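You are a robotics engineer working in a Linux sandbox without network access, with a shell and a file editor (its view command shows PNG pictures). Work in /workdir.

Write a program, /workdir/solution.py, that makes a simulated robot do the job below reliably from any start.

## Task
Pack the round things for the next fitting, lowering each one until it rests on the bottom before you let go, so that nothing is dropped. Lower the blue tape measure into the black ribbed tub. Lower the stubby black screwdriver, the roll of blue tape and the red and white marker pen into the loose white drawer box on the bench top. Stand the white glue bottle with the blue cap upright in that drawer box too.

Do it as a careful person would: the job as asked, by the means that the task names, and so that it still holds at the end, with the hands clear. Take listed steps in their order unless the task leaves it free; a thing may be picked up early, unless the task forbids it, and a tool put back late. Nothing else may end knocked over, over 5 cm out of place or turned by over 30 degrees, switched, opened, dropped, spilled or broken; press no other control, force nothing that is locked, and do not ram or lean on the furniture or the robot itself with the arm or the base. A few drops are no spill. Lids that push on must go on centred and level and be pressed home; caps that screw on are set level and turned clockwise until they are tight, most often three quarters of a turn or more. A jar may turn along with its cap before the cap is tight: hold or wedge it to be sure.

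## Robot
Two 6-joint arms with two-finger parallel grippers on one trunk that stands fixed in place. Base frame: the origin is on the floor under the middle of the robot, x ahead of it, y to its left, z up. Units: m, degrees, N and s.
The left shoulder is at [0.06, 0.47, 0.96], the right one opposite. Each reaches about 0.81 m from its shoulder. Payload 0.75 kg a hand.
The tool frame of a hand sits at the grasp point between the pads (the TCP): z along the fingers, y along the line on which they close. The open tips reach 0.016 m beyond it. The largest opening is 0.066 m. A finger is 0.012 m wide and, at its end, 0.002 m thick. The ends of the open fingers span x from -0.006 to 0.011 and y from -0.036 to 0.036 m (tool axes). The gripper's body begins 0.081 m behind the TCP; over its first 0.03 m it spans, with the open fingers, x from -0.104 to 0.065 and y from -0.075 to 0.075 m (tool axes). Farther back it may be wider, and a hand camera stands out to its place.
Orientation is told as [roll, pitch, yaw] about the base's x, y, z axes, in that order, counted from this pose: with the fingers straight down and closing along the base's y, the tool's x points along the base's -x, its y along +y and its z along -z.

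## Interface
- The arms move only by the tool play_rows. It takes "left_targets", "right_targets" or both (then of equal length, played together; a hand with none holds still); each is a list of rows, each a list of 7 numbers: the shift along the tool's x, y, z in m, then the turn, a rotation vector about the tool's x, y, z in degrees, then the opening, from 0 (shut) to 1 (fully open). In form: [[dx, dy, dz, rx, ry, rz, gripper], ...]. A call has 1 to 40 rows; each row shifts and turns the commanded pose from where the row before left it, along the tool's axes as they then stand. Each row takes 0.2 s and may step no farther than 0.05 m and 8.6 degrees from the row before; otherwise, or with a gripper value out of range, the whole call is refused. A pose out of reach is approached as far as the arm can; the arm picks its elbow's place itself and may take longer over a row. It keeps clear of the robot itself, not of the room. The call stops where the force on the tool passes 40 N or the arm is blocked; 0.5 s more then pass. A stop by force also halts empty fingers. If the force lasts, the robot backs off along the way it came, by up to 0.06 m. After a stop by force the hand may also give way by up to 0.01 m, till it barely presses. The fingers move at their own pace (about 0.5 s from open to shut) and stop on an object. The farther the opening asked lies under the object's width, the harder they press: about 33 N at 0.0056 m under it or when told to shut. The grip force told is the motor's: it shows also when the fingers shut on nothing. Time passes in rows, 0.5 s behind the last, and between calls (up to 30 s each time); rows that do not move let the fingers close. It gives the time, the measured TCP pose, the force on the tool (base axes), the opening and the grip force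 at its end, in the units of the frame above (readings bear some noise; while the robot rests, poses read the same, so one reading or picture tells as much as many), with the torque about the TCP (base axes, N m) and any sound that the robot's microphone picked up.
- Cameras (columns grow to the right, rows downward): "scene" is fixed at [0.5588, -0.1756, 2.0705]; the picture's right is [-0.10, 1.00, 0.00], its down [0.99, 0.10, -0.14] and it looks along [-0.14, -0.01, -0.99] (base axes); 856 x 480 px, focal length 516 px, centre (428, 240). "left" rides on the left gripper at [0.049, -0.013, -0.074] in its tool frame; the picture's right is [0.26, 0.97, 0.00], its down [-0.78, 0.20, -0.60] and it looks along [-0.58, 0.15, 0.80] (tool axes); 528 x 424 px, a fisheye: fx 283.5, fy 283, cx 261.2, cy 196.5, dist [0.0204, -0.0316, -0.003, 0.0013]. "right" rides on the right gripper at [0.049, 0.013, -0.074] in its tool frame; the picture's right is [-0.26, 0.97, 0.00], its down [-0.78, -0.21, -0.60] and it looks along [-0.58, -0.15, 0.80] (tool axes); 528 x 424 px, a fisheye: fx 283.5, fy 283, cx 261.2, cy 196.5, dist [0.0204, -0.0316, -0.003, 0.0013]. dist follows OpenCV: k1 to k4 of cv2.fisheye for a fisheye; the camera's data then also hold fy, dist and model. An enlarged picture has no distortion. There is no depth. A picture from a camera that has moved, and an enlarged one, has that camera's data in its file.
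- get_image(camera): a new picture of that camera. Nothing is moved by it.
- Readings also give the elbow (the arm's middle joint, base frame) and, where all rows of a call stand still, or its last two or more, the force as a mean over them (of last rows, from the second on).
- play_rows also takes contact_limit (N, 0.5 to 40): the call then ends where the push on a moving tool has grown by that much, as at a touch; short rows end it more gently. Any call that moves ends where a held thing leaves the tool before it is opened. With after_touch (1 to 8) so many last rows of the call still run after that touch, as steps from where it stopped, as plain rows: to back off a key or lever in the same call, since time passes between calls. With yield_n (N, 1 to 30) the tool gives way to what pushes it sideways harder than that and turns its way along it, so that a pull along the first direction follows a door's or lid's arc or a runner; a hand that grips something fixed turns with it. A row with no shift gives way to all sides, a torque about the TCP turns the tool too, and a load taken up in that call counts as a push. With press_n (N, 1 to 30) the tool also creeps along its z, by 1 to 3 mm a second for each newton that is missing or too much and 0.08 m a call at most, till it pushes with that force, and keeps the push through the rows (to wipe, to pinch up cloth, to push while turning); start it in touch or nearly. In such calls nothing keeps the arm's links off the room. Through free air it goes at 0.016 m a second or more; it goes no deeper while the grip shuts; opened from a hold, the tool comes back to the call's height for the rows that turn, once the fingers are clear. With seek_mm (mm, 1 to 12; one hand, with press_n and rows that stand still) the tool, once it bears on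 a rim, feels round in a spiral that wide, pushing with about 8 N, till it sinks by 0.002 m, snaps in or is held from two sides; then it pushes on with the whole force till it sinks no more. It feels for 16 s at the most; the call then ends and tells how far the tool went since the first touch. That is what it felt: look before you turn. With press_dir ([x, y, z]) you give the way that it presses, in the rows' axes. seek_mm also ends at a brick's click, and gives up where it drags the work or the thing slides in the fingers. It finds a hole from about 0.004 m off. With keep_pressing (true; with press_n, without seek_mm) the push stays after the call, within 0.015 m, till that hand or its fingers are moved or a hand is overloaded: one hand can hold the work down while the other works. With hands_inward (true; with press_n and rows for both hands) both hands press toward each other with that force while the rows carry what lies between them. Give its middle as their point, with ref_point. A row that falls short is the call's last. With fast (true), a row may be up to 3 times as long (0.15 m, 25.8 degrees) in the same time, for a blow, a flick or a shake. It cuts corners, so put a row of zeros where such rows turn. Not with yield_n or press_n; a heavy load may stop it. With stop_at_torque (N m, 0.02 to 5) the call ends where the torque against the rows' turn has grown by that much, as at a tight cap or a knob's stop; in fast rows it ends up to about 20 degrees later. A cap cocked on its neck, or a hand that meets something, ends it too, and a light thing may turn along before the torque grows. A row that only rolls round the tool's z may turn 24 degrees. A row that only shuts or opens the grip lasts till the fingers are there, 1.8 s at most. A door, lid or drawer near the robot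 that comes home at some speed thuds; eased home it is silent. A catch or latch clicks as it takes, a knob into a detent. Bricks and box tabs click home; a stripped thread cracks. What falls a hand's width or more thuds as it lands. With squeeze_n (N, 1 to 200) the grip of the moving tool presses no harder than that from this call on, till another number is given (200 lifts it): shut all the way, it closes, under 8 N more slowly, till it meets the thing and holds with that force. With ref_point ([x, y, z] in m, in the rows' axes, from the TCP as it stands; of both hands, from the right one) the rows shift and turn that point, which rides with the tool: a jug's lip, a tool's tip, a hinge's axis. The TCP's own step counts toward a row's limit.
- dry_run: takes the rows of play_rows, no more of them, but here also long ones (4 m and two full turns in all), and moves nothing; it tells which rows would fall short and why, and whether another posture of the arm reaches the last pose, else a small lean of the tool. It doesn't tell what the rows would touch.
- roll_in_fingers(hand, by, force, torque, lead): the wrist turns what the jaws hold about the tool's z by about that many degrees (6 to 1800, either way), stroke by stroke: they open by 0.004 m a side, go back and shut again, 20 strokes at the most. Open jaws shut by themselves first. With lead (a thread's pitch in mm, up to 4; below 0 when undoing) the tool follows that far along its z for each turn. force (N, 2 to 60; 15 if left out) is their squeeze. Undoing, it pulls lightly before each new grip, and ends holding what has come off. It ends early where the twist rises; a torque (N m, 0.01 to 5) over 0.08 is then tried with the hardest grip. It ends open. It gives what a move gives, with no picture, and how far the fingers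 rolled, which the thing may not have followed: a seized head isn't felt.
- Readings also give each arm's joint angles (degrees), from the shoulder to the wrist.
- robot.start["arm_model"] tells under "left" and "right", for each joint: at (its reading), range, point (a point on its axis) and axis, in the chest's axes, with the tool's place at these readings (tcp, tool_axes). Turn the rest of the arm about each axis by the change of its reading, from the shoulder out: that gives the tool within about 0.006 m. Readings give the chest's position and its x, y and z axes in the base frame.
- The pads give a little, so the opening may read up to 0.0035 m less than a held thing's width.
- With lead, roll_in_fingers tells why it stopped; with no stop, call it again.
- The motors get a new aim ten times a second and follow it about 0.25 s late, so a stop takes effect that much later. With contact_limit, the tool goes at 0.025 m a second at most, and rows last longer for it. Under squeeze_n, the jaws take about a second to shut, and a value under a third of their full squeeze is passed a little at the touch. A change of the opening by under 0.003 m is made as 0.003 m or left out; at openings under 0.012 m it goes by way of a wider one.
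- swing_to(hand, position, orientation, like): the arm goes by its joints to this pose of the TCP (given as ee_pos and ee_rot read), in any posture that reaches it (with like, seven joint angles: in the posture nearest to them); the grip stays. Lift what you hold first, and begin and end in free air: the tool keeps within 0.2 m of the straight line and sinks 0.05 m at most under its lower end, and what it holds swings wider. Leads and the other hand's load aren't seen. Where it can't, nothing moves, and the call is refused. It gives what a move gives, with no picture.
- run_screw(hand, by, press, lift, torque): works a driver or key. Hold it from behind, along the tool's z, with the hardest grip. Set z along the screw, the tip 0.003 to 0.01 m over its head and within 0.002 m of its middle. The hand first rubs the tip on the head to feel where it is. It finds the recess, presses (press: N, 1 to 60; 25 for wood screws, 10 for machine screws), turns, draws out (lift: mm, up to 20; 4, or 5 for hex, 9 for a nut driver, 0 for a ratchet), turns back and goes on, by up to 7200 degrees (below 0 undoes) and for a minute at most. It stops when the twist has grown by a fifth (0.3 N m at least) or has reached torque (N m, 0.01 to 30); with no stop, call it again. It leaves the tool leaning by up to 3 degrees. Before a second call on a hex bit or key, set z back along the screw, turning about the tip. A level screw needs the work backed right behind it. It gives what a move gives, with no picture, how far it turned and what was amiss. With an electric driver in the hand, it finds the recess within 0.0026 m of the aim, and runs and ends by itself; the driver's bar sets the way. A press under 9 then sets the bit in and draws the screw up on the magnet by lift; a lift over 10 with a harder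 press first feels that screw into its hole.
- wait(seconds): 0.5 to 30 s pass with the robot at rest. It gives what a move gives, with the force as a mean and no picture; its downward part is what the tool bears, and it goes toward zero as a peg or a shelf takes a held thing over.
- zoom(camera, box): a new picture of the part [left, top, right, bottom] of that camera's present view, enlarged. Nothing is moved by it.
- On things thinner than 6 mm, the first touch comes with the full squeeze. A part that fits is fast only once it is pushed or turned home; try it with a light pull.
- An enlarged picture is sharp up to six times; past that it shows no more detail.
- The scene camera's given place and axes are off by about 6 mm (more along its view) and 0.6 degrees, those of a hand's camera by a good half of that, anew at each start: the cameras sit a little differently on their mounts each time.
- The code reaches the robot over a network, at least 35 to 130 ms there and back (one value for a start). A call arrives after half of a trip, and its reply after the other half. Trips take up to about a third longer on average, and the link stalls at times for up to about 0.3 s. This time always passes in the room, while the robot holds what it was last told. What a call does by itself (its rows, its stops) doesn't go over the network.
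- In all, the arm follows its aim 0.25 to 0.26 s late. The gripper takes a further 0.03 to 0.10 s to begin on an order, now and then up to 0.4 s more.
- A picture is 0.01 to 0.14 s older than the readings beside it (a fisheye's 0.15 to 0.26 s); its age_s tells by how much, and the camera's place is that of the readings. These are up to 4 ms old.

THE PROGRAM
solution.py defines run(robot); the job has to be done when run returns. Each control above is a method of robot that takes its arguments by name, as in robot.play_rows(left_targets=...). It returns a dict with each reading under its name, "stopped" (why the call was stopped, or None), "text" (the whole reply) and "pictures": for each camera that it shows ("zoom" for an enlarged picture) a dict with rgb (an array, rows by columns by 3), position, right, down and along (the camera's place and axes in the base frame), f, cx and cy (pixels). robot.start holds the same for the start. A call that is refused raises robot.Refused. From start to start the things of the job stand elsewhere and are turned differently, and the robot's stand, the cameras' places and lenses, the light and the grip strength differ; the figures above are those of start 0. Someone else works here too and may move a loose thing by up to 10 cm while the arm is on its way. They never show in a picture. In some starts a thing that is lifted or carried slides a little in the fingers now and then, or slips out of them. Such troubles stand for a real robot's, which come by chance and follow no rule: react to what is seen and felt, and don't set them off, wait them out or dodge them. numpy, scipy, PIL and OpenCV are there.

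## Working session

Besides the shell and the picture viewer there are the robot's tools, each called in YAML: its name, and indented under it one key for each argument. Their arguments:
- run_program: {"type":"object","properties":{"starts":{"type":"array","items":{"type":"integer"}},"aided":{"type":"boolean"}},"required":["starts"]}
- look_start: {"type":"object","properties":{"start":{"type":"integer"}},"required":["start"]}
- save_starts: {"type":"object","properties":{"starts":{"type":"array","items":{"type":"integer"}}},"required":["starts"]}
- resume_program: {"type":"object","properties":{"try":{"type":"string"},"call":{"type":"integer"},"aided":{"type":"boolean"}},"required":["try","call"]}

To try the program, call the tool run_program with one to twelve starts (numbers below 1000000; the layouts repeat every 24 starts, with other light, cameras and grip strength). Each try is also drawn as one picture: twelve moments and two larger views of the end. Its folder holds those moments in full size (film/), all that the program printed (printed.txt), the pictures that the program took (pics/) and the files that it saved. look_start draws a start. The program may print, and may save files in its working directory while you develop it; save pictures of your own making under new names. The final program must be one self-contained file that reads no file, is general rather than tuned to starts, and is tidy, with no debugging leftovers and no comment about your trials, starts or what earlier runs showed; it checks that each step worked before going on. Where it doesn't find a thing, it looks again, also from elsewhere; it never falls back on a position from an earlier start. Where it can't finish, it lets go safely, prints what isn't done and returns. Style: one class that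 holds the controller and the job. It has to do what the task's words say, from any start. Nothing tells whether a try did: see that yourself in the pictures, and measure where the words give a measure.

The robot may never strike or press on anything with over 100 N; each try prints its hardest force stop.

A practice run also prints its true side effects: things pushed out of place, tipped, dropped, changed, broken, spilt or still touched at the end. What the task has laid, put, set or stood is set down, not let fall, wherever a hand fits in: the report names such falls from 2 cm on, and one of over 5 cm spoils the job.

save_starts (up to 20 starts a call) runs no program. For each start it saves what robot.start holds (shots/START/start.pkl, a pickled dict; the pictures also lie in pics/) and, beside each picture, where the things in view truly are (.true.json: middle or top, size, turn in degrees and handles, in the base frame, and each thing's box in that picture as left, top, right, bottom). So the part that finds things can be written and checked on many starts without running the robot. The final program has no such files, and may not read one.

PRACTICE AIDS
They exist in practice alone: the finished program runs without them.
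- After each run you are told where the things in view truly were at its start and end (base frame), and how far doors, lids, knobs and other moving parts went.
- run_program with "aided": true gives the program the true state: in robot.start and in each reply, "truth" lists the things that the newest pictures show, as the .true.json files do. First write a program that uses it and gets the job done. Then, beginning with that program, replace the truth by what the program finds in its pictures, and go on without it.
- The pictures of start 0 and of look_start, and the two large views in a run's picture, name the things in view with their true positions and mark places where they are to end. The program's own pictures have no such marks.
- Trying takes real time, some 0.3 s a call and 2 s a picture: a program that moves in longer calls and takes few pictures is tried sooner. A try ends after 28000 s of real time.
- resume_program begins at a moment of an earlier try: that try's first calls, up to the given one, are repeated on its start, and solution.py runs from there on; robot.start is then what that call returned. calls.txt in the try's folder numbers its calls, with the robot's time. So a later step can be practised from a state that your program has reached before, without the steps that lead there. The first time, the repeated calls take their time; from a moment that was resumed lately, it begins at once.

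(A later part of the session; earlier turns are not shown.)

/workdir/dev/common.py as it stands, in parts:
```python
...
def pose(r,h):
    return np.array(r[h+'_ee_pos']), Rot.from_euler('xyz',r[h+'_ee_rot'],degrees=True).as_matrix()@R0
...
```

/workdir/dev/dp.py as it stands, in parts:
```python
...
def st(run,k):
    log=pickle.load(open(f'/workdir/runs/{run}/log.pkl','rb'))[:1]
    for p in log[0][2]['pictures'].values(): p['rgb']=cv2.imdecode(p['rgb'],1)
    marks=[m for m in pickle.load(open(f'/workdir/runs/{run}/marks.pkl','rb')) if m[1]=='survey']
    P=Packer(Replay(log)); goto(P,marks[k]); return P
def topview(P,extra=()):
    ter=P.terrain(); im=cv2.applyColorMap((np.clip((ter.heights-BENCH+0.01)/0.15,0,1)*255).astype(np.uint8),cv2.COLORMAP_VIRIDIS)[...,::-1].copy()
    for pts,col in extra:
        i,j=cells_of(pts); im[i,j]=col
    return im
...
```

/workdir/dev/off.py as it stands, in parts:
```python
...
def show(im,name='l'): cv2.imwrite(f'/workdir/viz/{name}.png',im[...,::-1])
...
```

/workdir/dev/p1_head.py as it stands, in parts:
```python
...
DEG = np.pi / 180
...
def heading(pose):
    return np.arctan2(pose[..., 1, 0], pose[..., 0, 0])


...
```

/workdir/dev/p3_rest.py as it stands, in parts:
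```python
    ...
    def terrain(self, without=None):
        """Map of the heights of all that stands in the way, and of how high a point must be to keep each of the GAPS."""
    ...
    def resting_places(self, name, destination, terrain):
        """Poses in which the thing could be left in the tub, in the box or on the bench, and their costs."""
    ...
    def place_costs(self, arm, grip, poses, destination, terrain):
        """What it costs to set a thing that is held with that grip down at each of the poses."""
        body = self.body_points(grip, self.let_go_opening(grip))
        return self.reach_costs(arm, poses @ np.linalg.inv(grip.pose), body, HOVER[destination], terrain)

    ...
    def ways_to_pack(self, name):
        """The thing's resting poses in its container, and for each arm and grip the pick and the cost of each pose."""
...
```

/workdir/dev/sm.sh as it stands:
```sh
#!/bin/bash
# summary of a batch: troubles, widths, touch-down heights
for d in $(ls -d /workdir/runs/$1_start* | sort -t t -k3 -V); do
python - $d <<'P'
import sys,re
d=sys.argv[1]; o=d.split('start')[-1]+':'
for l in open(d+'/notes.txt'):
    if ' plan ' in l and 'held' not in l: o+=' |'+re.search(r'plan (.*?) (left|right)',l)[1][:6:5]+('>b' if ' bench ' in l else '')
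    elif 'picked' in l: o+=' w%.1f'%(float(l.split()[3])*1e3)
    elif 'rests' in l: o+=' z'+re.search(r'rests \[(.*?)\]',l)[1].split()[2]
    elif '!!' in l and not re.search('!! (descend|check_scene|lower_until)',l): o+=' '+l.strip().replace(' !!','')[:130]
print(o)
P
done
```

```bash
cd /workdir/dev; ./sm.sh 021 | grep -v '^179' | cut -c1-420; grep -B3 -A4 "in the way" /workdir/runs/021_start25/notes.txt | cut -c1-150; cat > dp3.py <<'E'
from dp import *
P=st('021_start43',3); name='screwdriver'; P.delays[name]=4
print(P.things[name].pose[:3,3],heading(P.things[name].pose)/DEG)
poses,ways=P.ways_to_pack(name)
for w in ways: print(w.arm.hand[0],'%.0f'%(np.arctan2(np.linalg.inv(w.grip.pose)[0,2],-np.linalg.inv(w.grip.pose)[2,2])/DEG),'pick %.1f'%w.pick.cost,'place %.1f'%w.costs.min(),end=' | ')
ter=P.terrain(without=name); ps,room=P.resting_places(name,'bench',ter); ex=[]
for hand,col in (('right',(255,0,0)),('left',(255,255,255))):
    arm=P.arms[hand]; ok=np.zeros(len(ps),bool)
    for w in ways:
        if w.arm is arm and np.isfinite(w.pick.cost if hand=='right' else w.costs.min()):
            ok|=np.isfinite(P.place_costs(arm,w.grip,ps,'bench',ter))
    ex.append((ps[ok,:3,3]+[0,0.004*(hand=='left'),0],col))
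show(cv2.resize(topview(P,ex),None,fx=1.3,fy=1.3,interpolation=cv2.INTER_NEAREST))
E
python dp3.py
```

```text
24: |tm w31.5 z1.4 |sd>b w33.6 z0.2 |sd w33.6 z-1.2 |tr w16.1 z-0.3 |mr w15.4 z-0.2 |gb w27.6 z-0.1
25: |tm w31.6 z-1.9 |sd w34.5 z-1.6 |tr [109 186s] pick_up something is in the way of the left hand |tr w18.6 z0.5 |mr w15.4 z-1.1 |gb w27.8 z0.1
44: |tm w31.6 z0.4 |sd>b w34.3 z-0.5 |sd w34.8 z0.2 |tr w17.5 z-0.5 |mr w15.4 z1.8 |gb w27.5 z-1.
192: |tm w31.5 z-1.9 |sd w33.6 z-0.4 |tr w16.4 z-1.4 |mr w15.5 z-2.2 |gb w27.5 z-0.5
1027: |tm w31.5 z-0.9 |sd w33.8 z-2.4 |tr w18.6 z-1.8 |mr w15.6 z-0.8 |gb w27.7 z0.1
[94 156s] rests [ 0.9  0.3 -1.6] [7.2, 7.2, -1.1]
[102 167s] survey {'box': 0.93, 'tape r': 1.0, 'screwd': 0.97, 'marker': 0.94, 'tub': 0.87, 'glue b': 0.78, 'tape m': 0.0}
[102 167s] plan tape roll left box cost 4.8 lean 34 [0.378 0.325 0.844] [0.584 0.054 0.828]
[109 186s] !! descend something is in the way of the left hand
[109 186s] !! pick_up something is in the way of the left hand
[115 191s] survey {'box': 0.93, 'screwd': 0.97, 'marker': 0.94, 'tape r': 0.93, 'tub': 0.85, 'glue b': 0.78, 'tape m': 0.0}
[115 191s] plan tape roll left box cost 4.8 lean 34 [0.408 0.29  0.844] [0.585 0.054 0.828]
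[122 210s] descended [ 0.1  0.9 -0.7] [-2.5, -0.6, 4.0]
[125 215s] picked 0.0186 21.8
[ 0.439 -0.356  0.836] -134.125
l 0 pick inf place inf | l 14 pick inf place inf | l -14 pick inf place inf | l 28 pick inf place 1.7 | l -28 pick inf place inf | l 40 pick inf place 1.5 | l -40 pick inf place 4.4 | l -0 pick inf place inf | l -14 pick inf place inf | l 14 pick inf place 2.5 | l -28 pick inf place 1.7 | l 28 pick inf place inf | l -40 pick inf place 1.4 | l 40 pick inf place 4.6 | r 0 pick inf place inf | r 14 pick inf place inf | r -14 pick inf place inf | r 28 pick inf place 2.6 | r -28 pick inf place inf | r 40 pick inf place 1.7 | r -40 pick inf place 5.3 | r -0 pick inf place inf | r -14 pick inf place inf | r 14 pick inf place 2.6 | r -28 pick inf place 1.9 | r 28 pick inf place inf | r -40 pick inf place 1.6 | r 40 pick inf place inf | Traceback (most recent call last):
  File "<stdin>", line 4, in <module>
TypeError: 'NoneType' object is not subscriptable
Traceback (most recent call last):
  File "<stdin>", line 4, in <module>
TypeError: 'NoneType' object is not subscriptable
Traceback (most recent call last):
  File "<stdin>", line 4, in <module>
TypeError: 'NoneType' object is not subscriptable
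```

View /workdir/viz/l.png

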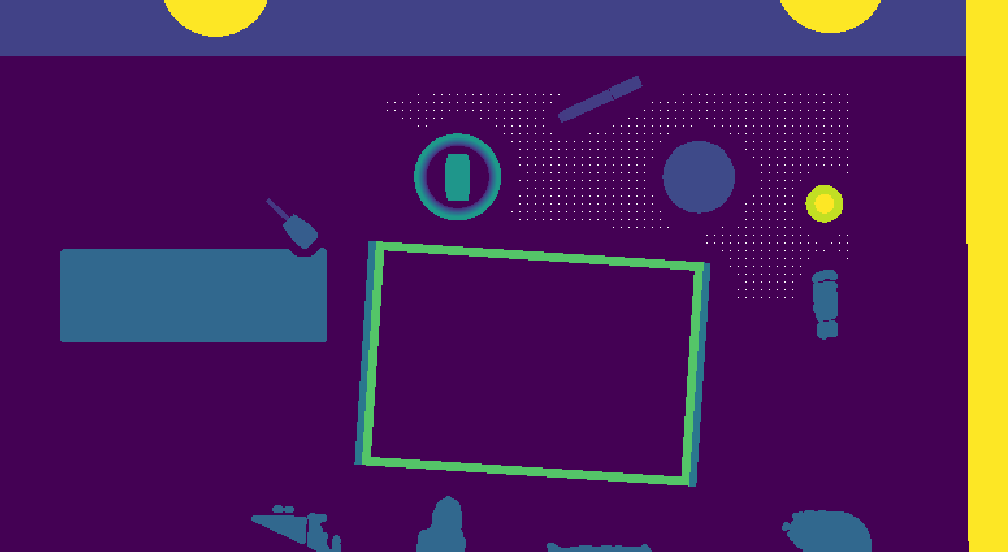

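```bash
cd /workdir/dev; wc -l p1_head.py p2_vision.py p3_rest.py tail_dev.py; cat p1_head.py
```

```text
  437 p1_head.py
  280 p2_vision.py
  556 p3_rest.py
   33 tail_dev.py
 1306 total
"""Packs a tape measure into a tub, and a screwdriver, a roll of tape, a marker and a glue bottle into a drawer box.

The overhead camera measures where everything lies, and its picture of the bench top is the frame of reference.
Each arm is calibrated against that picture by matching the wood grain that its hand camera sees. Every thing is then
moved by a grasp and a resting place that are checked for reach and clearance, and is lowered until it is felt to rest.

Lengths are in metres and angles in radians. A pose is a 4 x 4 matrix; most helpers also take stacks of poses.
"""
import itertools
from types import SimpleNamespace as Record

import cv2
import numpy as np
from scipy.optimize import least_squares
from scipy.spatial.transform import Rotation

DEG = np.pi / 180


# ---------------------------------------------------------------------------------------------------------- geometry

def turn(axis, angle):
    """Pose that turns about the x (0), y (1) or z (2) axis."""
    angle = np.asarray(angle, float)
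    pose = np.broadcast_to(np.eye(4), angle.shape + (4, 4)).copy()
    i, j = (axis + 1) % 3, (axis + 2) % 3
    pose[..., i, i] = pose[..., j, j] = np.cos(angle)
    pose[..., j, i], pose[..., i, j] = np.sin(angle), -np.sin(angle)
    return pose


def shift(x=0.0, y=0.0, z=0.0):
    """Pose that shifts without turning."""
    offset = np.stack(np.broadcast_arrays(x, y, z), -1)
    pose = np.broadcast_to(np.eye(4), offset.shape[:-1] + (4, 4)).copy()
    pose[..., :3, 3] = offset
    return pose


def pose_from(position, rotation):
    pose = shift(*np.moveaxis(np.asarray(position, float), -1, 0))
    pose[..., :3, :3] = rotation
    return pose


def pointing_down(yaw=0.0, lean=0.0, roll=0.0):
    """Tool orientation: fingers down, then rolled sideways, leant forward and turned about the vertical."""
    return turn(2, yaw) @ turn(1, -np.asarray(lean)) @ turn(0, roll) @ turn(1, np.pi)


def carry(pose, points):
    """The points, given in a pose's own frame, in the frame outside it."""
    return points @ np.swapaxes(pose[..., :3, :3], -1, -2) + pose[..., None, :3, 3]


def heading(pose):
    return np.arctan2(pose[..., 1, 0], pose[..., 0, 0])


def wrap(angle):
    return (angle + np.pi) % (2 * np.pi) - np.pi


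def lattice(*axes):
    """All combinations of the given coordinates, one a row."""
    return np.stack(np.meshgrid(*axes, indexing="ij"), -1).reshape(-1, len(axes))


def lathe(axis, *profile):
    """Points on a body of revolution about the x (0) or z (2) axis, from pairs of (place on the axis, radius)."""
    angle = np.arange(24) * np.pi / 12
    rings = [np.stack([np.full(24, at), r * np.cos(angle), r * np.sin(angle)], 1) for at, r in profile]
    return np.roll(np.vstack(rings), axis, 1)


def climb(score, start, steps, rounds=5):
    """Pattern search for the parameters with the highest score; the steps are halved in each round."""
    directions = lattice(*[[-1, 0, 1]] * len(steps))
    directions = directions[np.isin(np.abs(directions).sum(1), (1, 2))]
    best, top = np.array(start, float), score(start)
    for halving in range(rounds):
        moves = np.unique(directions * steps, axis=0) / 2 ** halving
        improved = True
        while improved:
            improved = False
            for move in moves:
                value = score(best + move)
                if value > top:
                    best, top, improved = best + move, value, True
    return best, top


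# ------------------------------------------------------------------------------------------------------------- robot

SIDE = {"left": 1, "right": -1}
FULL_OPENING = 0.066
FINGER_X = 0.0022                                       # the fingers' middle line in the tool frame
TIP_CORNERS = np.array([[0.0076, -0.034, 0.016], [0.0076, 0.034, 0.016]])      # as a hand camera sees them, open
PLATFORM_FRONT, PLATFORM_TOP = 0.185, 0.84
# Working ranges of azimuth, shoulder, elbow, forearm roll, wrist pitch and wrist roll. The elbow stays bent, since
# joint friction reads as a large force on a stretched arm, and the wrist stays away from its singularity.
JOINT_LOW = np.array([-120, -45, 41, -100, 22, -165]) * DEG
JOINT_HIGH = np.array([120, 66, 150, 100, 120, 165]) * DEG
FAST, MODERATE, SLOW, CREEP = 0.035, 0.02, 0.01, 0.006          # metres a row
JOINT_COMFORT = np.array([5, 5, 20, 50, 15, 60]) * DEG           # nearer to the ends of the ranges, a pose costs more
HOVER = {"pick": 0.08, "bench": 0.05, "tub": 0.1, "box": 0.125}  # the hand comes straight down from these heights
GAPS = np.array([0.004, 0.006, 0.008, 0.01, 0.013, 0.016, 0.02, 0.025, 0.03])    # the steps in which room is measured
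RELAY_COST = 2.0                                                # what it costs to put a thing down and take it anew
MOST_TRIES = 8                                                  # for each thing
# Poses of the left hand from which it looks at the bench: x, y, z, and yaw and lean in degrees. The right mirrors them.
LOOKOUTS = [(0.29, 0.27, 1.07, -70, 0), (0.33, 0.36, 1.07, 10, 0), (0.37, 0.30, 1.07, -85, 20),
            (0.33, 0.10, 1.06, 25, 0), (0.34, 0.08, 1.06, -100, 15)]


def forward(arm, joints):
    """Tool pose for the joint angles."""
    q = np.moveaxis(np.asarray(joints), -1, 0)
    upper, fore, hand = (shift(z=length) for length in arm.links)
    return (shift(*arm.shoulder) @ turn(2, q[0]) @ turn(1, q[1]) @ upper @ turn(1, q[2]) @ fore
            @ turn(2, q[3]) @ turn(1, q[4]) @ turn(2, q[5]) @ hand)


def wrist_offset(arm, tool):
    return tool[..., :3, 3] - arm.links[2] * tool[..., :3, 2] - arm.shoulder


def inverse(arm, tool):
    """Joint angles for a tool pose, elbow up. A pose out of reach gives a straight elbow."""
    upper, fore, _ = arm.links
    x, y, z = np.moveaxis(wrist_offset(arm, tool), -1, 0)
    azimuth = np.arctan2(y, x)
    elbow = np.arccos(np.clip((x * x + y * y + z * z - upper ** 2 - fore ** 2) / (2 * upper * fore), -1, 1))
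    shoulder = np.arctan2(np.hypot(x, y), z) - np.arctan2(fore * np.sin(elbow), upper + fore * np.cos(elbow))
    w = turn(1, -shoulder - elbow) @ turn(2, -azimuth) @ tool
    return np.stack([azimuth, shoulder, elbow, np.arctan2(w[..., 1, 2], w[..., 0, 2]),
                     np.arccos(np.clip(w[..., 2, 2], -1, 1)), np.arctan2(w[..., 2, 1], -w[..., 2, 0])], -1)


def lean_into_reach(arm, tools):
    """The poses, each leant outward about its TCP by as much as it takes to keep the elbow bent."""
    tools = tools.copy()
    outward = tools[:, :3, 3] - arm.shoulder
    azimuth = np.arctan2(outward[:, 1], outward[:, 0])
    nudge = (turn(2, azimuth) @ turn(1, -0.5 * DEG) @ turn(2, -azimuth))[:, :3, :3]
    for _ in range(60):
        stretched = inverse(arm, tools)[:, 2] < JOINT_LOW[2]
        if not stretched.any():
            break
        tools[stretched, :3, :3] = nudge[stretched] @ tools[stretched, :3, :3]
    return tools


def trailing(joints, direction):
    """How far each joint comes to rest behind its command, from friction and weight, after moving in that direction."""
    weight = np.sin(joints[1])
    return np.where(direction > 0, [0.1, 0.23 - 0.67 * weight, 0.1, 0.2, 0.1, 0.1],
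                    [-0.1, -1.33 - 1.85 * weight, -0.77, -0.2, -0.35, -0.1]) * DEG


def sweep(arm, start, end):
    """Closely spaced tool poses from start to end, going round the shoulder and never unwinding the wrist."""
    def polar(tool):
        x, y, z = tool[:3, 3] - arm.shoulder
        roll, pitch, yaw = Rotation.from_matrix((tool @ turn(1, np.pi))[:3, :3]).as_euler("xyz")
        return np.array([np.hypot(x, y), np.arctan2(y, x), z, wrap(yaw - np.arctan2(y, x)), -pitch, roll])

    a, b = polar(start), polar(end)
    count = int(np.linalg.norm((b - a) * [1, 0.6, 1, 0.12, 0.2, 0.2]) / 0.008) + 2
    radius, azimuth, z, yaw, lean, roll = np.linspace(a, b, count).T
    places = shift(*arm.shoulder) @ shift(radius * np.cos(azimuth), radius * np.sin(azimuth), z)
    return lean_into_reach(arm, places @ pointing_down(azimuth + yaw, lean, roll))


def finger_points(opening):
    """Points on the outline of both wedge-shaped fingers, in the tool frame."""
    depth, across, outer = lattice(np.linspace(0, 0.09, 10), [-1, 0, 1], [0, 1]).T
    half_width = np.interp(depth, [0, 0.071, 0.09], [0.006, 0.029, 0.022])
    flank = opening / 2 + np.where(outer, np.interp(depth, [0, 0.066], [0.003, 0.029]), 0.001 + 0.07 * depth)
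    return np.stack([np.stack([FINGER_X + across * half_width, side * flank, 0.016 - depth], 1) for side in (-1, 1)])


HAND_POINTS = np.vstack([
    lattice([-0.02, FINGER_X, 0.024], np.linspace(-0.077, 0.077, 13), [-0.075]),            # finger rail
    lattice([-0.033, 0.037], np.linspace(-0.077, 0.077, 9), [-0.1]),
    lattice([0.035, 0.05, 0.066], [-0.024, -0.008, 0.008, 0.024], [-0.073, -0.092]),        # hand camera
    lattice([-0.107, -0.085, -0.06], [-0.025, 0, 0.025], [-0.096, -0.13]),                  # bracket
    lattice([-0.033, 0, 0.033], [-0.033, 0.033], np.linspace(-0.115, -0.235, 7)),           # wrist
])


# ------------------------------------------------------------------------------------------------------------ things

BENCH = 0.82
BOX_HALF, BOX_WALL, BOX_RUNNER, BOX_HEIGHT, BOX_FLOOR = np.array([0.2525, 0.1725]), 0.0135, 0.011, 0.1, 0.008
TUB_INNER, TUB_RIM, TUB_RADIUS, TUB_HEIGHT, TUB_FLOOR = 0.048, 0.061, 0.067, 0.071, 0.004
FLOOR = {"bench": BENCH, "tub": BENCH + TUB_FLOOR, "box": BENCH + BOX_FLOOR}
CLUTTER_HEIGHT = 0.04                                   # of the tools and parts that lie about
WALL_GAP = 0.11                                         # from the bench's left edge to the wall of the room
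JOB = {"tape measure": "tub", "screwdriver": "box", "tape roll": "box", "marker": "box", "glue bottle": "box"}
STEP = {"tape measure": 1, "screwdriver": 2, "tape roll": 2, "marker": 2, "glue bottle": 3}

UNSEEN, WOOD, WHITE, DARK, BLUE, RED = range(6)
# For each paint: how well a pixel of each label above agrees with it, and the mix of the logarithms of red, green
# and blue that steps up at its edge.
PAINT = {"black": ((0, -1, -0.5, 1, 0, -1), (-1.3, 0, 0)), "black or blue": ((0, -0.5, 0, 1, 1, -1), (-1.5, 0, 0.3)),
         "blue": ((0, -1, -1, 0, 1, -1), (-1.5, 0, 0.75)), "red": ((0, -0.5, -0.5, -0.5, -1, 1), (1.5, -1.7, 0)),
         "white": ((0, -0.5, 1, 0, 0, 0), (-1.5, 0, 3)), "steel": ((0, 0, 1, 1, 1, -1), (-3, 0, 1)),
         "hole": ((0, 1, 1, 0, -1, 0), (1.5, 0, -0.75))}


def tape_case():
    """Points on the tape measure's case: an arch on a flat foot, with a disc on either side."""
    angle = np.arange(9) * np.pi / 8
    arch = np.stack([0.034 * np.cos(angle) - 0.001, 0.031 + 0.034 * np.sin(angle)], 1)
    x, z = np.vstack([arch, [[-0.035, 0.015], [-0.032, 0], [-0.01, 0], [0.013, 0], [0.036, 0], [0.036, 0.018]]]).T
    discs = carry(shift(z=0.034) @ turn(0, 90 * DEG), lathe(2, (-0.0175, 0.021), (0.0175, 0.021)))
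    return np.vstack([np.stack([x, np.full(len(x), y), z], 1) for y in (-0.0145, 0.0145)] + [discs])


# parts: convex pieces with their paint and their weight in a match, in the order in which they cover each other.
# rests: the ways in which the thing can lie, first the one that it is to end in.
# key: the labels, the place and the inner, outer and surrounding radius of the patch by which it is first spotted.
# squeeze: how hard the fingers close on it, in newtons.
SHAPES = {
    "tub": Record(
        parts=[("black", 0.3, lathe(2, (0, 0.054), (0.071, 0.067))), ("black", 0.7, lathe(2, (0.071, 0.067)))],
        rests=[shift()], round=True, key=((DARK, BLUE), (0, 0, 0.06), 0.025, 0.06, 0.08)),
    "tape measure": Record(
        parts=[("black or blue", 0.75, tape_case()),
               ("blue", 0.25, carry(shift(0.02, 0, 0.057) @ turn(1, 33 * DEG), lathe(2, (0, 0.0085), (0.003, 0.0075))))],
        rests=[shift()], round=False, key=((DARK, BLUE), (0, 0, 0.05), 0, 0.016, 0.045), squeeze=30),
    "screwdriver": Record(
        parts=[("steel", 0.3, carry(shift(z=-0.005), lathe(0, (0, 0.003), (0.0475, 0.003)))),
               ("black", 0.7, lathe(0, (-0.0475, 0.011), (-0.042, 0.016), (-0.028, 0.0175), (0.003, 0.012)))],
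        rests=[shift(z=0.0165)], round=False, key=((DARK,), (-0.023, 0, 0), 0, 0.016, 0.032), squeeze=30),
    "tape roll": Record(
        parts=[("blue", 0.7, lathe(2, (0, 0.055), (0.024, 0.055))), ("hole", 0.3, lathe(2, (0.024, 0.041)))],
        rests=[shift()], round=True, key=((BLUE,), (0, 0, 0.02), 0.043, 0.054, 0.065), squeeze=25),
    "marker": Record(
        parts=[("white", 0.35, lathe(0, (-0.058, 0.008), (0.018, 0.008))),
               ("red", 0.45, lathe(0, (0.021, 0.0092), (0.0675, 0.0085))),
               ("red", 0.2, lathe(0, (-0.0675, 0.007), (-0.059, 0.007)))],
        rests=[shift(z=0.009)], round=False, key=((RED,), (0.044, 0, 0), 0, 0.009, 0.026), squeeze=30),
    "glue bottle": Record(
        parts=[("white", 0.3, lathe(2, (0, 0.026), (0.005, 0.028), (0.11, 0.028), (0.127, 0.015))),
               ("blue", 0.4, lathe(2, (0.127, 0.014), (0.142, 0.014))),
               ("blue", 0.3, lathe(2, (0.142, 0.0095), (0.17, 0.0085)))],
        rests=[shift(), shift(x=-0.085, z=0.028) @ turn(1, 90 * DEG)], round=True,
        key=((BLUE,), (0, 0, 0.142), 0, 0.011, 0.035), squeeze=20),
}

# The grips on each thing, in its own frame: x and y of the place that is gripped, the height of the fingertips, the
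# tool z that comes over that place, the width there, a cost, and the tool's leans in degrees with their costs.
LEANS = {0: 0, 14: 0.1, -14: 0.2, 28: 0.4, -28: 0.6, 40: 1.0, -40: 1.2}
GRIPS = {
    "tape measure": [(0, 0, 0.031, 0, 0.032, 0, LEANS)],
    "screwdriver": [(-0.026, 0, -0.0115, 0, 0.035, 0, LEANS)],
    "tape roll": [(0, 0.0465, 0.006, -0.004, 0.017, 0, {0: 0, 12: 0.2, -12: 0.3, 24: 0.7, -24: 0.9, 34: 1.5})],
    "marker": [(x, 0, -0.007, 0, 0.017, cost, LEANS) for x, cost in ((0.002, 0), (-0.035, 0.6), (0.038, 0.6))],
    "glue bottle": [(0, 0, 0.128, 0.008, 0.028, 0, {30: 0, 42: 0.1, 15: 0.3, 52: 0.6}),
                    (0, 0, 0.065, 0.002, 0.056, 1.5, {52: 0, 45: 0.3, 60: 0.3})],
}


def outline_points(name):
    """Points on a thing's surface, close enough together for judging clearances."""
    pieces = []
    for *_, points in SHAPES[name].parts:
        first, second = np.array_split(points, 2)
        pieces += [points[::3], ((first + second) / 2)[::4]]
    return np.vstack(pieces)


def grips_on(name):
    """The ways to hold a thing: its pose in the tool frame, the width gripped and a cost."""
    for x, y, tips, pad, width, cost, leans in GRIPS[name]:
        for yaw, lean in itertools.product((0,) if SHAPES[name].round else (0, 180), leans):
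            attitude = pointing_down(yaw * DEG, lean * DEG)
            ahead = carry(attitude, np.array([[FINGER_X, 0, pad]]))[0]
            lowest = carry(attitude, finger_points(width)[0])[:, 2].min()
            tool = shift(x - ahead[0], y - ahead[1], tips - lowest) @ attitude
            yield Record(name=name, pose=np.linalg.inv(tool), width=width, cost=cost + leans[lean])


def gaps_to(name, poses, points):
    """How far each set of points (columns) stays from the thing at each of its resting poses (rows)."""
    outline = outline_points(name)
    low, high = outline.min(0), outline.max(0)
    radius = (high - low)[1] / 2
    gaps = []
    for inverse_pose in np.linalg.inv(poses):
        x, y, z = np.moveaxis(carry(inverse_pose, points), -1, 0)
        aside = np.hypot(x - np.clip(x, low[0] + radius, high[0] - radius), y) - radius
        gaps.append(np.maximum(aside, z - high[2]).min(-1))
    return np.array(gaps)


def clearance(terrain, points):
    """The widest of the GAPS that each set of points keeps from the terrain, or zero."""
    ceilings = terrain.ceilings[cells_of(points)]
    return np.append(0, GAPS)[(points[..., 2:] > ceilings).all(-2).sum(-1)]


def crowding(gap, least, ample):
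    """Cost of a gap: none if it is ample, 1 at its least, and out of the question below that."""
    return np.where(gap < least, np.inf, (np.maximum(ample - gap, 0) / (ample - least)) ** 2)


# ---------------------------------------------------------------------------------------------------------- pictures

MAP_CORNER, MAP_SIZE, CELL = np.array([0.1, -0.8]), np.array([0.85, 1.55]), 0.002       # the part of the room that is mapped
WOOD_COLOUR = np.array([190.0, 140.0, 95.0])            # pictures are balanced so that the bench top has this colour


def view_of(picture):
    """A picture with its camera: lens data, and a pose whose x, y and z are right, down and along."""
    axes = Rotation.from_matrix(np.stack([picture[key] for key in ("right", "down", "along")], 1)).as_matrix()
    return Record(rgb=picture["rgb"], pose=pose_from(picture["position"], axes), dist=picture.get("dist"),
                  focal=np.array([picture["f"], picture.get("fy", picture["f"])]),
                  centre=np.array([picture["cx"], picture["cy"]]), gain=np.ones(3), hidden=[])


def project(view, points):
    """Pixel coordinates of the points; whole numbers are the middles of pixels."""
    local = (points - view.pose[:3, 3]) @ view.pose[:3, :3]
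    if view.dist is None:
        scale = 1 / np.maximum(local[..., 2:], 1e-3)
    else:
        radius = np.linalg.norm(local[..., :2], axis=-1, keepdims=True) + 1e-9
        angle = np.arctan2(radius, local[..., 2:])
        scale = angle * np.polyval([*view.dist[::-1], 1], np.minimum(angle, 1.5) ** 2) / radius
    return local[..., :2] * scale * view.focal + view.centre - 0.5


def sample(view, points):
    """The balanced colours that the view shows at a grid of points; black where it doesn't reach.

    Where red is burnt out it is kept above blue, since the gain would otherwise tint the highlights.
    """
    pixels = project(view, points).astype(np.float32)
    raw = cv2.remap(view.rgb, pixels[..., 0], pixels[..., 1], cv2.INTER_LINEAR, borderMode=cv2.BORDER_REPLICATE)
    inside = ((pixels >= 0) & (pixels <= np.array(view.rgb.shape[1::-1]) - 1)).all(-1)
    colours = (raw + 1.0) * view.gain * inside[..., None]
    colours[..., 0] = np.maximum(colours[..., 0], (raw[..., 0] > 240) * 1.2 * colours[..., 2])
    return colours.astype(np.float32)


def cells_of(points):
    """Rows and columns of the map's cells under the points."""
    cells = np.clip((points[..., :2] - MAP_CORNER) / CELL + 0.5, 0, MAP_SIZE / CELL - 1).astype(int)
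    return cells[..., 0], cells[..., 1]


def map_points(step=CELL, height=BENCH):
    x, y = (corner + step * np.arange(round(size / step)) for corner, size in zip(MAP_CORNER, MAP_SIZE))
    return lattice(x, y, [height]).reshape(len(x), len(y), 3)


def disc(radius):
    """A round patch of the map's cells."""
    size = round(radius / CELL)
    return (np.hypot(*np.mgrid[-size:size + 1, -size:size + 1]) < size + 0.4).astype(np.uint8)


def balance(colours):
    """The gain that gives the wood among these pixels its standard colour."""
    colours = colours.reshape(-1, 3).astype(float)
    red, green, blue = colours.T
    warm = colours[(red > 70) & (green > 0.6 * red) & (green < 0.92 * red) & (blue < green)]
    if len(warm) < 100:
        raise RuntimeError("the bench top can't be seen")
    coolness = warm[:, 2] / warm[:, 0]
    return WOOD_COLOUR / np.median(warm[np.abs(coolness - np.percentile(coolness, 20)) < 0.05], 0)


def label(colours):
    red, green, blue = np.moveaxis(cv2.GaussianBlur(colours, (0, 0), 0.7), -1, 0)
    wood = blue < np.interp(green, [35, 50, 100, 200], [0.5, 0.72, 0.76, 0.82]) * green
    return np.select([colours[..., 0] == 0, blue > 0.92 * red + 5, (green < 0.6 * red) & (red > 90), wood, red < 115],
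                     [UNSEEN, BLUE, RED, WOOD, DARK], WHITE).astype(np.uint8)


def grain(colours):
    """The fine pattern of the wood at even contrast, zero off the wood, and where the wood is."""
    def blur(image, sigma):
        return cv2.GaussianBlur(image, (0, 0), sigma)

    wood = cv2.erode((label(blur(colours, 1.5) * (colours > 0)) == WOOD).astype(np.uint8), np.ones((7, 7), np.uint8))
    wood = wood.astype(np.float32)
    light = np.log(colours[..., 1] + 0.5 * colours[..., 2] + 8) * wood
    detail = (blur(light, 1.3) / (blur(wood, 1.3) + 1e-4) - blur(light, 5) / (blur(wood, 5) + 1e-4)) * wood
    contrast = np.sqrt(blur(detail ** 2, 12) / (blur(wood, 12) + 1e-3)) + 0.004
    return np.tanh(detail / contrast / 2), wood


def fill(canvas, pixels, value):
    """Fills the convex hull of the pixels, and gives its corners."""
    hull = cv2.convexHull(np.round(np.clip(pixels, -2000, 2000) * 16).astype(np.int32))
    cv2.fillConvexPoly(canvas, hull, value, shift=4)
    return hull[:, 0] / 16


def walk_round(corners, count=40):
    """Evenly spaced points on a convex polygon, and the outward normals there."""
    loop = np.vstack([corners, corners[:1]])
    distance = np.concatenate([[0], np.cumsum(np.hypot(*np.diff(loop, axis=0).T))])
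    points = np.stack([np.interp(np.arange(count) / count * distance[-1], distance, values) for values in loop.T], 1)
    across = (np.roll(points, -1, 0) - np.roll(points, 1, 0))[:, ::-1] * [1, -1]
    return points, across / (np.hypot(*across.T)[:, None] + 1e-9)


def appraise(near, name, pose):
    """How well a thing at that pose explains a close-up: its parts must have their colours and edges, and end there.

    The score is 1 at the best. With it come the shares of the thing that are seen, and that show bare wood instead.
    """
    parts, canvas = SHAPES[name].parts, np.zeros_like(near.labels)
    outlines = [fill(canvas, project(near, carry(pose, points)), 6 * number)
                for number, (*_, points) in enumerate(parts, 1)]
    coded = canvas + near.labels
    counts = cv2.calcHist([coded], [0], None, [24], [0, 24]).reshape(4, 6)[1:]
    match = Record(score=0, seen=0, bare=0)
    for number, ((paint, weight, _), outline, count) in enumerate(zip(parts, outlines, counts), 1):
        agreement, mix = PAINT[paint]
        points, normals = walk_round(outline)
        probes = (points + np.array([-2.5, -1, 1, 2.5, 6])[:, None, None] * normals).astype(np.float32)
        inside, *_, outside = cv2.remap(coded, probes, None, cv2.INTER_NEAREST)
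        exposed = inside // 6 <= number
        shades = cv2.remap(near.shades, probes, None, cv2.INTER_LINEAR, borderValue=(np.nan,) * 3) @ mix
        spill = np.isin(outside, (DARK, RED, near.foreign)) * (name in ("tape measure", "screwdriver"))
        edges = (np.tanh(shades[0] + shades[1] - shades[2] - shades[3]) - spill)[exposed]
        share = count / (count.sum() + 1e-9)
        match.score += weight * 0.4 * (share @ agreement) / max(share[WOOD:].sum(), 0.6)
        match.score += weight * 0.6 * np.nansum(edges) / max(np.isfinite(edges).sum(), 0.5 * len(edges), 10)
        match.seen += weight * share[WOOD:].sum()
        match.bare += weight * share[WOOD] * (agreement[WOOD] < 0)
    return match
```

```bash
cd /workdir/dev; cat p2_vision.py
```

```text
# --------------------------------------------------------------------------------------------------- controller and job

class Packer:
    """Does the job. A step that doesn't work out raises RuntimeError, and the job then starts from a new survey."""

    def __init__(self, robot):
        self.robot = robot
        self.reading = robot.start
        self.arms = {hand: self.new_arm(hand) for hand in SIDE}
        self.things = {}            # what the last survey found: name -> pose, way of resting, height of its support
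        self.scene = self.bench_grain = None
        self.bench_corner, self.clutter = shift(0.2, 0.5), np.zeros(map_points().shape[:2], bool)
        self.tries, self.relays, self.delays = (dict.fromkeys(JOB, 0) for _ in range(3))
        self.lowered = set()        # the things that have been set down in their containers

    def new_arm(self, hand):
        """An arm as its motors tell it ("read"), as it truly is ("true"), and the state of its control."""
        model, start = self.robot.start["arm_model"][hand], self.robot.start
        places = np.array([model["point"][1], model["point"][3], model["point"][5], model["tcp"]])
        read = Record(shoulder=places[0] + start["chest position"], links=np.linalg.norm(np.diff(places, axis=0), axis=1))
        tool = self.read_tool(hand)
        return Record(hand=hand, read=read, true=read, offsets=np.zeros(6), errors=np.zeros(16),
                      mount=np.linalg.inv(tool) @ view_of(start["pictures"][hand]).pose, mount_error=np.eye(4),
                      gain=None, sightings=[], tip_pixels=None, command=tool, adrift=True,
                      opening=FULL_OPENING, held=None)

    # ---- seeing

    def photograph_scene(self):
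        """The overhead view at twice its resolution, put together from four enlarged quarters."""
        height, width = self.robot.start["pictures"]["scene"]["rgb"].shape[:2]
        quarters = [[view_of(self.robot.zoom(camera="scene", box=[x, y, x + width // 2, y + height // 2])
                             ["pictures"]["zoom"]) for x in (0, width // 2)] for y in (0, height // 2)]
        view = quarters[0][0]
        view.rgb = np.vstack([np.hstack([quarter.rgb for quarter in row]) for row in quarters])
        view.gain = balance(sample(view, map_points(0.005)[20:120]))
        return view

    def photograph_from(self, arm):
        """The hand camera's view, from where that camera is believed to be, with what the hand hides."""
        view = view_of(self.robot.get_image(camera=arm.hand)["pictures"][arm.hand])
        view.joints = inverse(arm.read, view.pose @ np.linalg.inv(arm.mount))
        view.pose = self.camera_pose(arm, view.joints)
        view.gain = balance(view.rgb) if arm.gain is None else arm.gain
        tool = forward(arm.true, view.joints + arm.offsets)
        view.hidden = list(carry(tool, finger_points(self.reading[f"{arm.hand}_width"])[:, :48]))
        if arm.held:
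            view.hidden += [carry(tool @ arm.held.pose, points) for *_, points in SHAPES[arm.held.name].parts]
        return view

    @staticmethod
    def camera_pose(arm, joints):
        return forward(arm.true, joints + arm.offsets) @ arm.mount_error @ arm.mount

    def close_up(self, view, centre, radius, dark=False):
        """An undistorted view of the surroundings of a point at a millimetre a pixel, as labels and log colours.

        Unseen is what the hand or the box's walls hide, and the dark floor beyond the bench if a dark thing is sought.
        """
        eye, size = view.pose[:3, 3], int(radius * 1000)
        aim = Rotation.align_vectors([centre - eye], [[0, 0, 1]])[0].as_matrix()
        focal = np.linalg.norm(centre - eye) * 1000
        near = Record(pose=pose_from(eye, aim), dist=None, focal=focal, centre=size + 0.5,
                      foreign=WHITE if self.support_at(centre) == BENCH else DARK)
        down, right = (np.mgrid[:2 * size, :2 * size] - size) / focal
        rays = np.stack([right, down, np.ones_like(down)], -1) @ aim.T
        colours = sample(view, eye + rays)
        near.labels, hidden = label(colours), np.zeros(down.shape, np.uint8)
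        for points in view.hidden:
            fill(hidden, project(near, points), 1)
        near.labels[cv2.dilate(hidden, np.ones((9, 9), np.uint8)) > 0] = UNSEEN
        ground, level, rim = (eye + rays * (height - eye[2]) / np.minimum(rays[..., 2:], -1e-3)
                              for height in (BENCH, centre[2], BENCH + BOX_HEIGHT))
        if centre[2] < BENCH + BOX_HEIGHT:
            least, most = np.sort([self.depth_in_box(level), self.depth_in_box(rim)], 0)
            near.labels[(least < 0.002) & (most > -BOX_WALL - 0.002)] = UNSEEN
        if dark:
            near.labels[(self.bench_margin(ground) < 0.002) & (near.labels != BLUE)] = UNSEEN
        near.shades = np.log(cv2.GaussianBlur(colours, (0, 0), 0.6) + 10)
        near.shades[near.labels == UNSEEN] = np.nan
        return near

    def bench_margin(self, points):
        """How far inside the bench top's edges the points lie."""
        return (carry(np.linalg.inv(self.bench_corner), points)[..., :2] * [1, -1]).min(-1)

    def survey(self):
        """Finds the bench, the box and the things in a new overhead picture."""
        self.scene = self.photograph_scene()
        labels = label(sample(self.scene, map_points()))
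        if self.bench_grain is None:
            self.bench_corner = self.find_bench(labels)
            self.bench_grain = grain(sample(self.scene, map_points(0.001)))[0]
        expected, self.things = self.things, {}
        self.find_things([self.scene], expected)
        self.clutter = self.find_clutter(labels)

    @staticmethod
    def find_bench(labels):
        """The pose of the bench top's front left corner; to the right and to the back the top goes beyond reach."""
        wood = cv2.morphologyEx((labels == WOOD).astype(np.uint8), cv2.MORPH_OPEN, np.ones((5, 5), np.uint8))
        _, regions, sizes, _ = cv2.connectedComponentsWithStats(wood)
        wood = np.isin(regions, 1 + np.flatnonzero(sizes[1:, cv2.CC_STAT_AREA] > 2000))
        points = map_points()[wood]
        if len(points) < 10000:
            raise RuntimeError("the bench top can't be seen")
        edges = []
        for yaw in np.arange(-5, 5.1, 0.25) * DEG:
            x, y, _ = carry(turn(2, -yaw), points).T
            front, left = np.percentile(x, 0.2), np.percentile(y, 99.8)
            edges.append(((x < front + 0.006).sum() + (y > left - 0.006).sum(), yaw, front, left))
        _, yaw, front, left = max(edges)
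        return turn(2, yaw) @ shift(front, left)

    def find_things(self, views, expected=()):
        """Adds to the known things those that are still missing, show in a view and are contradicted by none."""
        for view in views:
            if "box" not in self.things:
                self.find_box(view)
        if "box" not in self.things:
            return
        missing = [name for name in SHAPES if name not in self.things and not self.holder_of(name)]
        found = [thing for view in views for thing in self.matches(missing, view, expected)]
        self.candidates = found
        for thing in sorted(found, key=lambda thing: -thing.quality):
            if thing.quality > 0.5 and thing.name not in self.things and not self.is_taken(thing):
                if not any(self.is_bare(thing, view) for view in views):
                    self.things[thing.name] = thing
        for view in views:
            if "tub" in self.things and "tape measure" in missing:
                self.look_into_tub(view)

    def matches(self, names, view, expected):
        """What could be the named things. It counts for a match if it rests in the usual way, or where it was expected."""
        points = map_points()
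        labels = label(sample(view, points))
        labels[(self.bench_margin(points) < 0) & (labels < BLUE)] = UNSEEN
        found = [thing for name in names for spot in self.spot(name, points, labels) for thing in self.fit(name, view, spot)]
        found += [self.refit(self.look_at(expected[name], view), expected[name]) for name in names if name in expected]
        for thing in found:
            stayed = thing.name in expected and np.linalg.norm((thing.pose - expected[thing.name].pose)[:3, 3]) < 0.012
            thing.quality += 0.08 * stayed - 0.06 * thing.way
        return found

    def look_into_tub(self, view):
        """Against the black tub, only the tape measure's blue trim shows that it is in there."""
        tub = self.things["tub"].pose
        near = self.close_up(view, tub[:3, 3] + [0, 0, TUB_HEIGHT], TUB_RADIUS + 0.02)
        mouth = np.zeros_like(near.labels)
        fill(mouth, project(near, carry(tub, lathe(2, (TUB_HEIGHT, TUB_RIM - 0.004)))), 1)
        if np.count_nonzero(near.labels[mouth > 0] == BLUE) > 150:
            self.things["tape measure"] = Record(name="tape measure", pose=tub @ shift(z=TUB_FLOOR), way=0,
                                                 support=FLOOR["tub"])

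    def search(self, name):
        """Looks for a missing thing with the hand cameras, from several sides."""
        views = []
        for arm in self.arms.values():
            if not arm.held:
                views += [self.look_from(arm, lookout) for lookout in LOOKOUTS]
                self.park(arm)
        for view in views:
            view.hidden += [carry(thing.pose, points) for other, thing in self.things.items() if other in JOB
                            for *_, points in SHAPES[other].parts]
        self.find_things([self.scene] + views)
        if name not in self.things:
            raise RuntimeError(f"the {name} can't be found")

    def look_from(self, arm, lookout):
        x, y, z, yaw, lean = lookout
        side = SIDE[arm.hand]
        self.travel(arm, shift(x, side * y, z) @ pointing_down(side * yaw * DEG, lean * DEG), FULL_OPENING)
        return self.photograph_from(arm)

    def is_taken(self, thing):
        """Whether the thing's place is taken: by a wall of the box, or by a known thing that accounts for what is seen."""
        depths = self.depth_in_box(carry(thing.pose, outline_points(thing.name)))
        if depths.max() > 0.008 - BOX_WALL and depths.min() < -0.008:
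            return True
        key = carry(thing.pose, np.array([SHAPES[thing.name].key[1]]))[0, :2]
        return any(np.linalg.norm(carry(other.pose, np.array([SHAPES[name].key[1]]))[0, :2] - key) < 0.02
                   for name, other in self.things.items() if name in JOB and thing.name in JOB)

    def find_box(self, view):
        """Finds the box by its rim, which is wood-coloured all round a white inside."""
        step, rim = 0.002, BENCH + BOX_HEIGHT
        colours = sample(view, map_points(step, rim))
        coolness = colours[..., 2] / (colours[..., 1] + 1e-3)
        warmth = np.where(colours[..., 0] > 100, np.clip((0.86 - coolness) / 0.09, 0, 1), 0.5).astype(np.float32)
        along, depth = lattice(np.linspace(-0.95, 0.95, 40), [0.002, 0.005, 0.009]).T
        inner = BOX_HALF - BOX_WALL
        bands = np.array([np.vstack([np.roll(np.stack([side * (inner[k] + out * depth), along * inner[1 - k]], 1), k, 1)
                                     for k in (0, 1) for side in (-1, 1)]) for out in (1, -1)])

        def contrast(place):
            cells = ((bands @ turn(2, place[2])[:2, :2].T + place[:2] - MAP_CORNER) / step).astype(np.float32)
            on_rim, inside = cv2.remap(warmth, cells[..., 1], cells[..., 0], cv2.INTER_LINEAR, borderValue=0.5)
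            return np.mean(on_rim - inside)

        coarse, guesses = cv2.resize(warmth - 0.5, None, fx=0.5, fy=0.5, interpolation=cv2.INTER_AREA), []
        for yaw in np.arange(0, 180, 2) * DEG:
            kernel = np.zeros((161, 161), np.float32)
            cells = np.round(bands @ turn(2, yaw)[:2, :2].T / (2 * step)).astype(int) + 80
            kernel[cells[..., 0], cells[..., 1]] = [[1], [-1]]
            _, top, _, (column, row) = cv2.minMaxLoc(cv2.filter2D(coarse, -1, kernel, borderType=cv2.BORDER_CONSTANT))
            guesses.append((top, *(MAP_CORNER + 2 * step * np.array([row, column])), yaw))
        (x, y, yaw), quality = climb(contrast, np.array(max(guesses)[1:]), [0.004, 0.004, DEG])
        if quality > 0.2:
            self.things["box"] = Record(pose=shift(x, y, BENCH) @ turn(2, wrap(2 * yaw + np.pi) / 2 - np.pi / 2),
                                        quality=quality)

    @staticmethod
    def spot(name, points, labels):
        """A few places on the bench top in line with a patch of the thing's key colour and size."""
        colours, _, inner, outer, around = SHAPES[name].key
        radius = np.hypot(*np.mgrid[-48:49, -48:49]) * 0.002
        patch, ring = (radius >= inner) & (radius <= outer), (radius > around) & (radius < around + 0.012)
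        kernel = patch / patch.sum() - 0.7 * ring / ring.sum()
        response = cv2.filter2D(np.isin(labels, colours).astype(np.float32), -1, kernel.astype(np.float32))
        response[points[..., 0] > 0.85] = 0
        spots = []
        while len(spots) < 6 and response.max() > 0.35:
            column, row = cv2.minMaxLoc(response)[3]
            spots.append(points[row, column])
            cv2.circle(response, (column, row), 22, 0, -1)
        return spots

    def fit(self, name, view, spot):
        """For each way of resting and either way round, the pose of the thing near the spot that best matches the view."""
        shape, eye = SHAPES[name], view.pose[:3, 3]
        for way, rest in enumerate(shape.rests):
            key = carry(rest, np.array([shape.key[1]]))[0]
            support = self.support_at(spot + (eye - spot) * key[2] / (eye[2] - BENCH))
            place = spot + (eye - spot) * (support + key[2] - BENCH) / (eye[2] - BENCH)
            radius = np.linalg.norm(outline_points(name) - shape.key[1], axis=1).max() + 0.03
            near = self.close_up(view, place, radius, name in ("tub", "tape measure", "screwdriver"))
            offsets, yaws = np.array([-0.007, 0, 0.007]), np.arange(1 if shape.round and way == 0 else 24) * 15 * DEG
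            x, y, yaws = lattice(place[0] + offsets, place[1] + offsets, yaws).T
            poses = shift(x, y, support) @ turn(2, yaws) @ shift(*-key[:2]) @ rest
            scores = np.array([appraise(near, name, pose).score for pose in poses])
            for index in {scores.argmax(), np.argmax(scores - (np.cos(yaws - yaws[scores.argmax()]) > 0))}:
                if scores[index] > 0.15:
                    yield self.refit(near, Record(name=name, pose=poses[index], way=way, support=support))

    @staticmethod
    def refit(near, thing):
        """The thing, slid and turned on its support to where it best matches a close-up, with the match's quality."""
        name, middle = thing.name, thing.pose[:3, 3]

        def pose_at(move):
            return shift(*middle) @ shift(move[0], move[1]) @ turn(2, move[2]) @ shift(*-middle) @ thing.pose

        steps = [0.008, 0.008, 0 if SHAPES[name].round and thing.way == 0 else 14 * DEG]
        move, quality = climb(lambda move: appraise(near, name, pose_at(move)).score, np.zeros(3), steps)
        return Record(**{**vars(thing), "pose": pose_at(move), "quality": quality})

    def support_at(self, place):
        """Height of what a thing at that place rests on."""
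        return FLOOR["box" if self.depth_in_box(place[None])[0] > 0 else "bench"]

    def depth_in_box(self, points):
        """How far inside the box's walls the points lie, seen from above."""
        local = carry(np.linalg.inv(self.things["box"].pose), points)
        return (BOX_HALF - BOX_WALL - np.abs(local[..., :2])).min(-1)

    def find_clutter(self, labels):
        """Map of all that lies on the bench and is none of the known things. Small pale patches are sunlight."""
        known, eye = np.zeros_like(labels), self.scene.pose[:3, 3]
        box = lattice([-1, 1], [-1, 1], [0, 1]) * [BOX_HALF[0] + BOX_RUNNER, BOX_HALF[1], BOX_HEIGHT]
        for name, thing in self.things.items():
            outline = carry(thing.pose, box if name == "box" else outline_points(name))
            shadow = eye + (outline - eye) * (BENCH - eye[2]) / (outline[:, 2:] - eye[2])
            fill(known, (shadow[:, 1::-1] - MAP_CORNER[::-1]) / CELL, 1)
        other = (labels > WOOD) & (cv2.dilate(known, disc(0.016)) == 0) & (self.bench_margin(map_points()) > 0.01)
        other = cv2.morphologyEx(other.astype(np.uint8), cv2.MORPH_OPEN, disc(0.004))
        _, regions, sizes, _ = cv2.connectedComponentsWithStats(other)
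        coloured = np.bincount(regions.ravel(), labels.ravel() > WHITE)
        return (other > 0) & ((coloured > 25) | (sizes[:, cv2.CC_STAT_AREA] * CELL ** 2 > 0.012))[regions]
```

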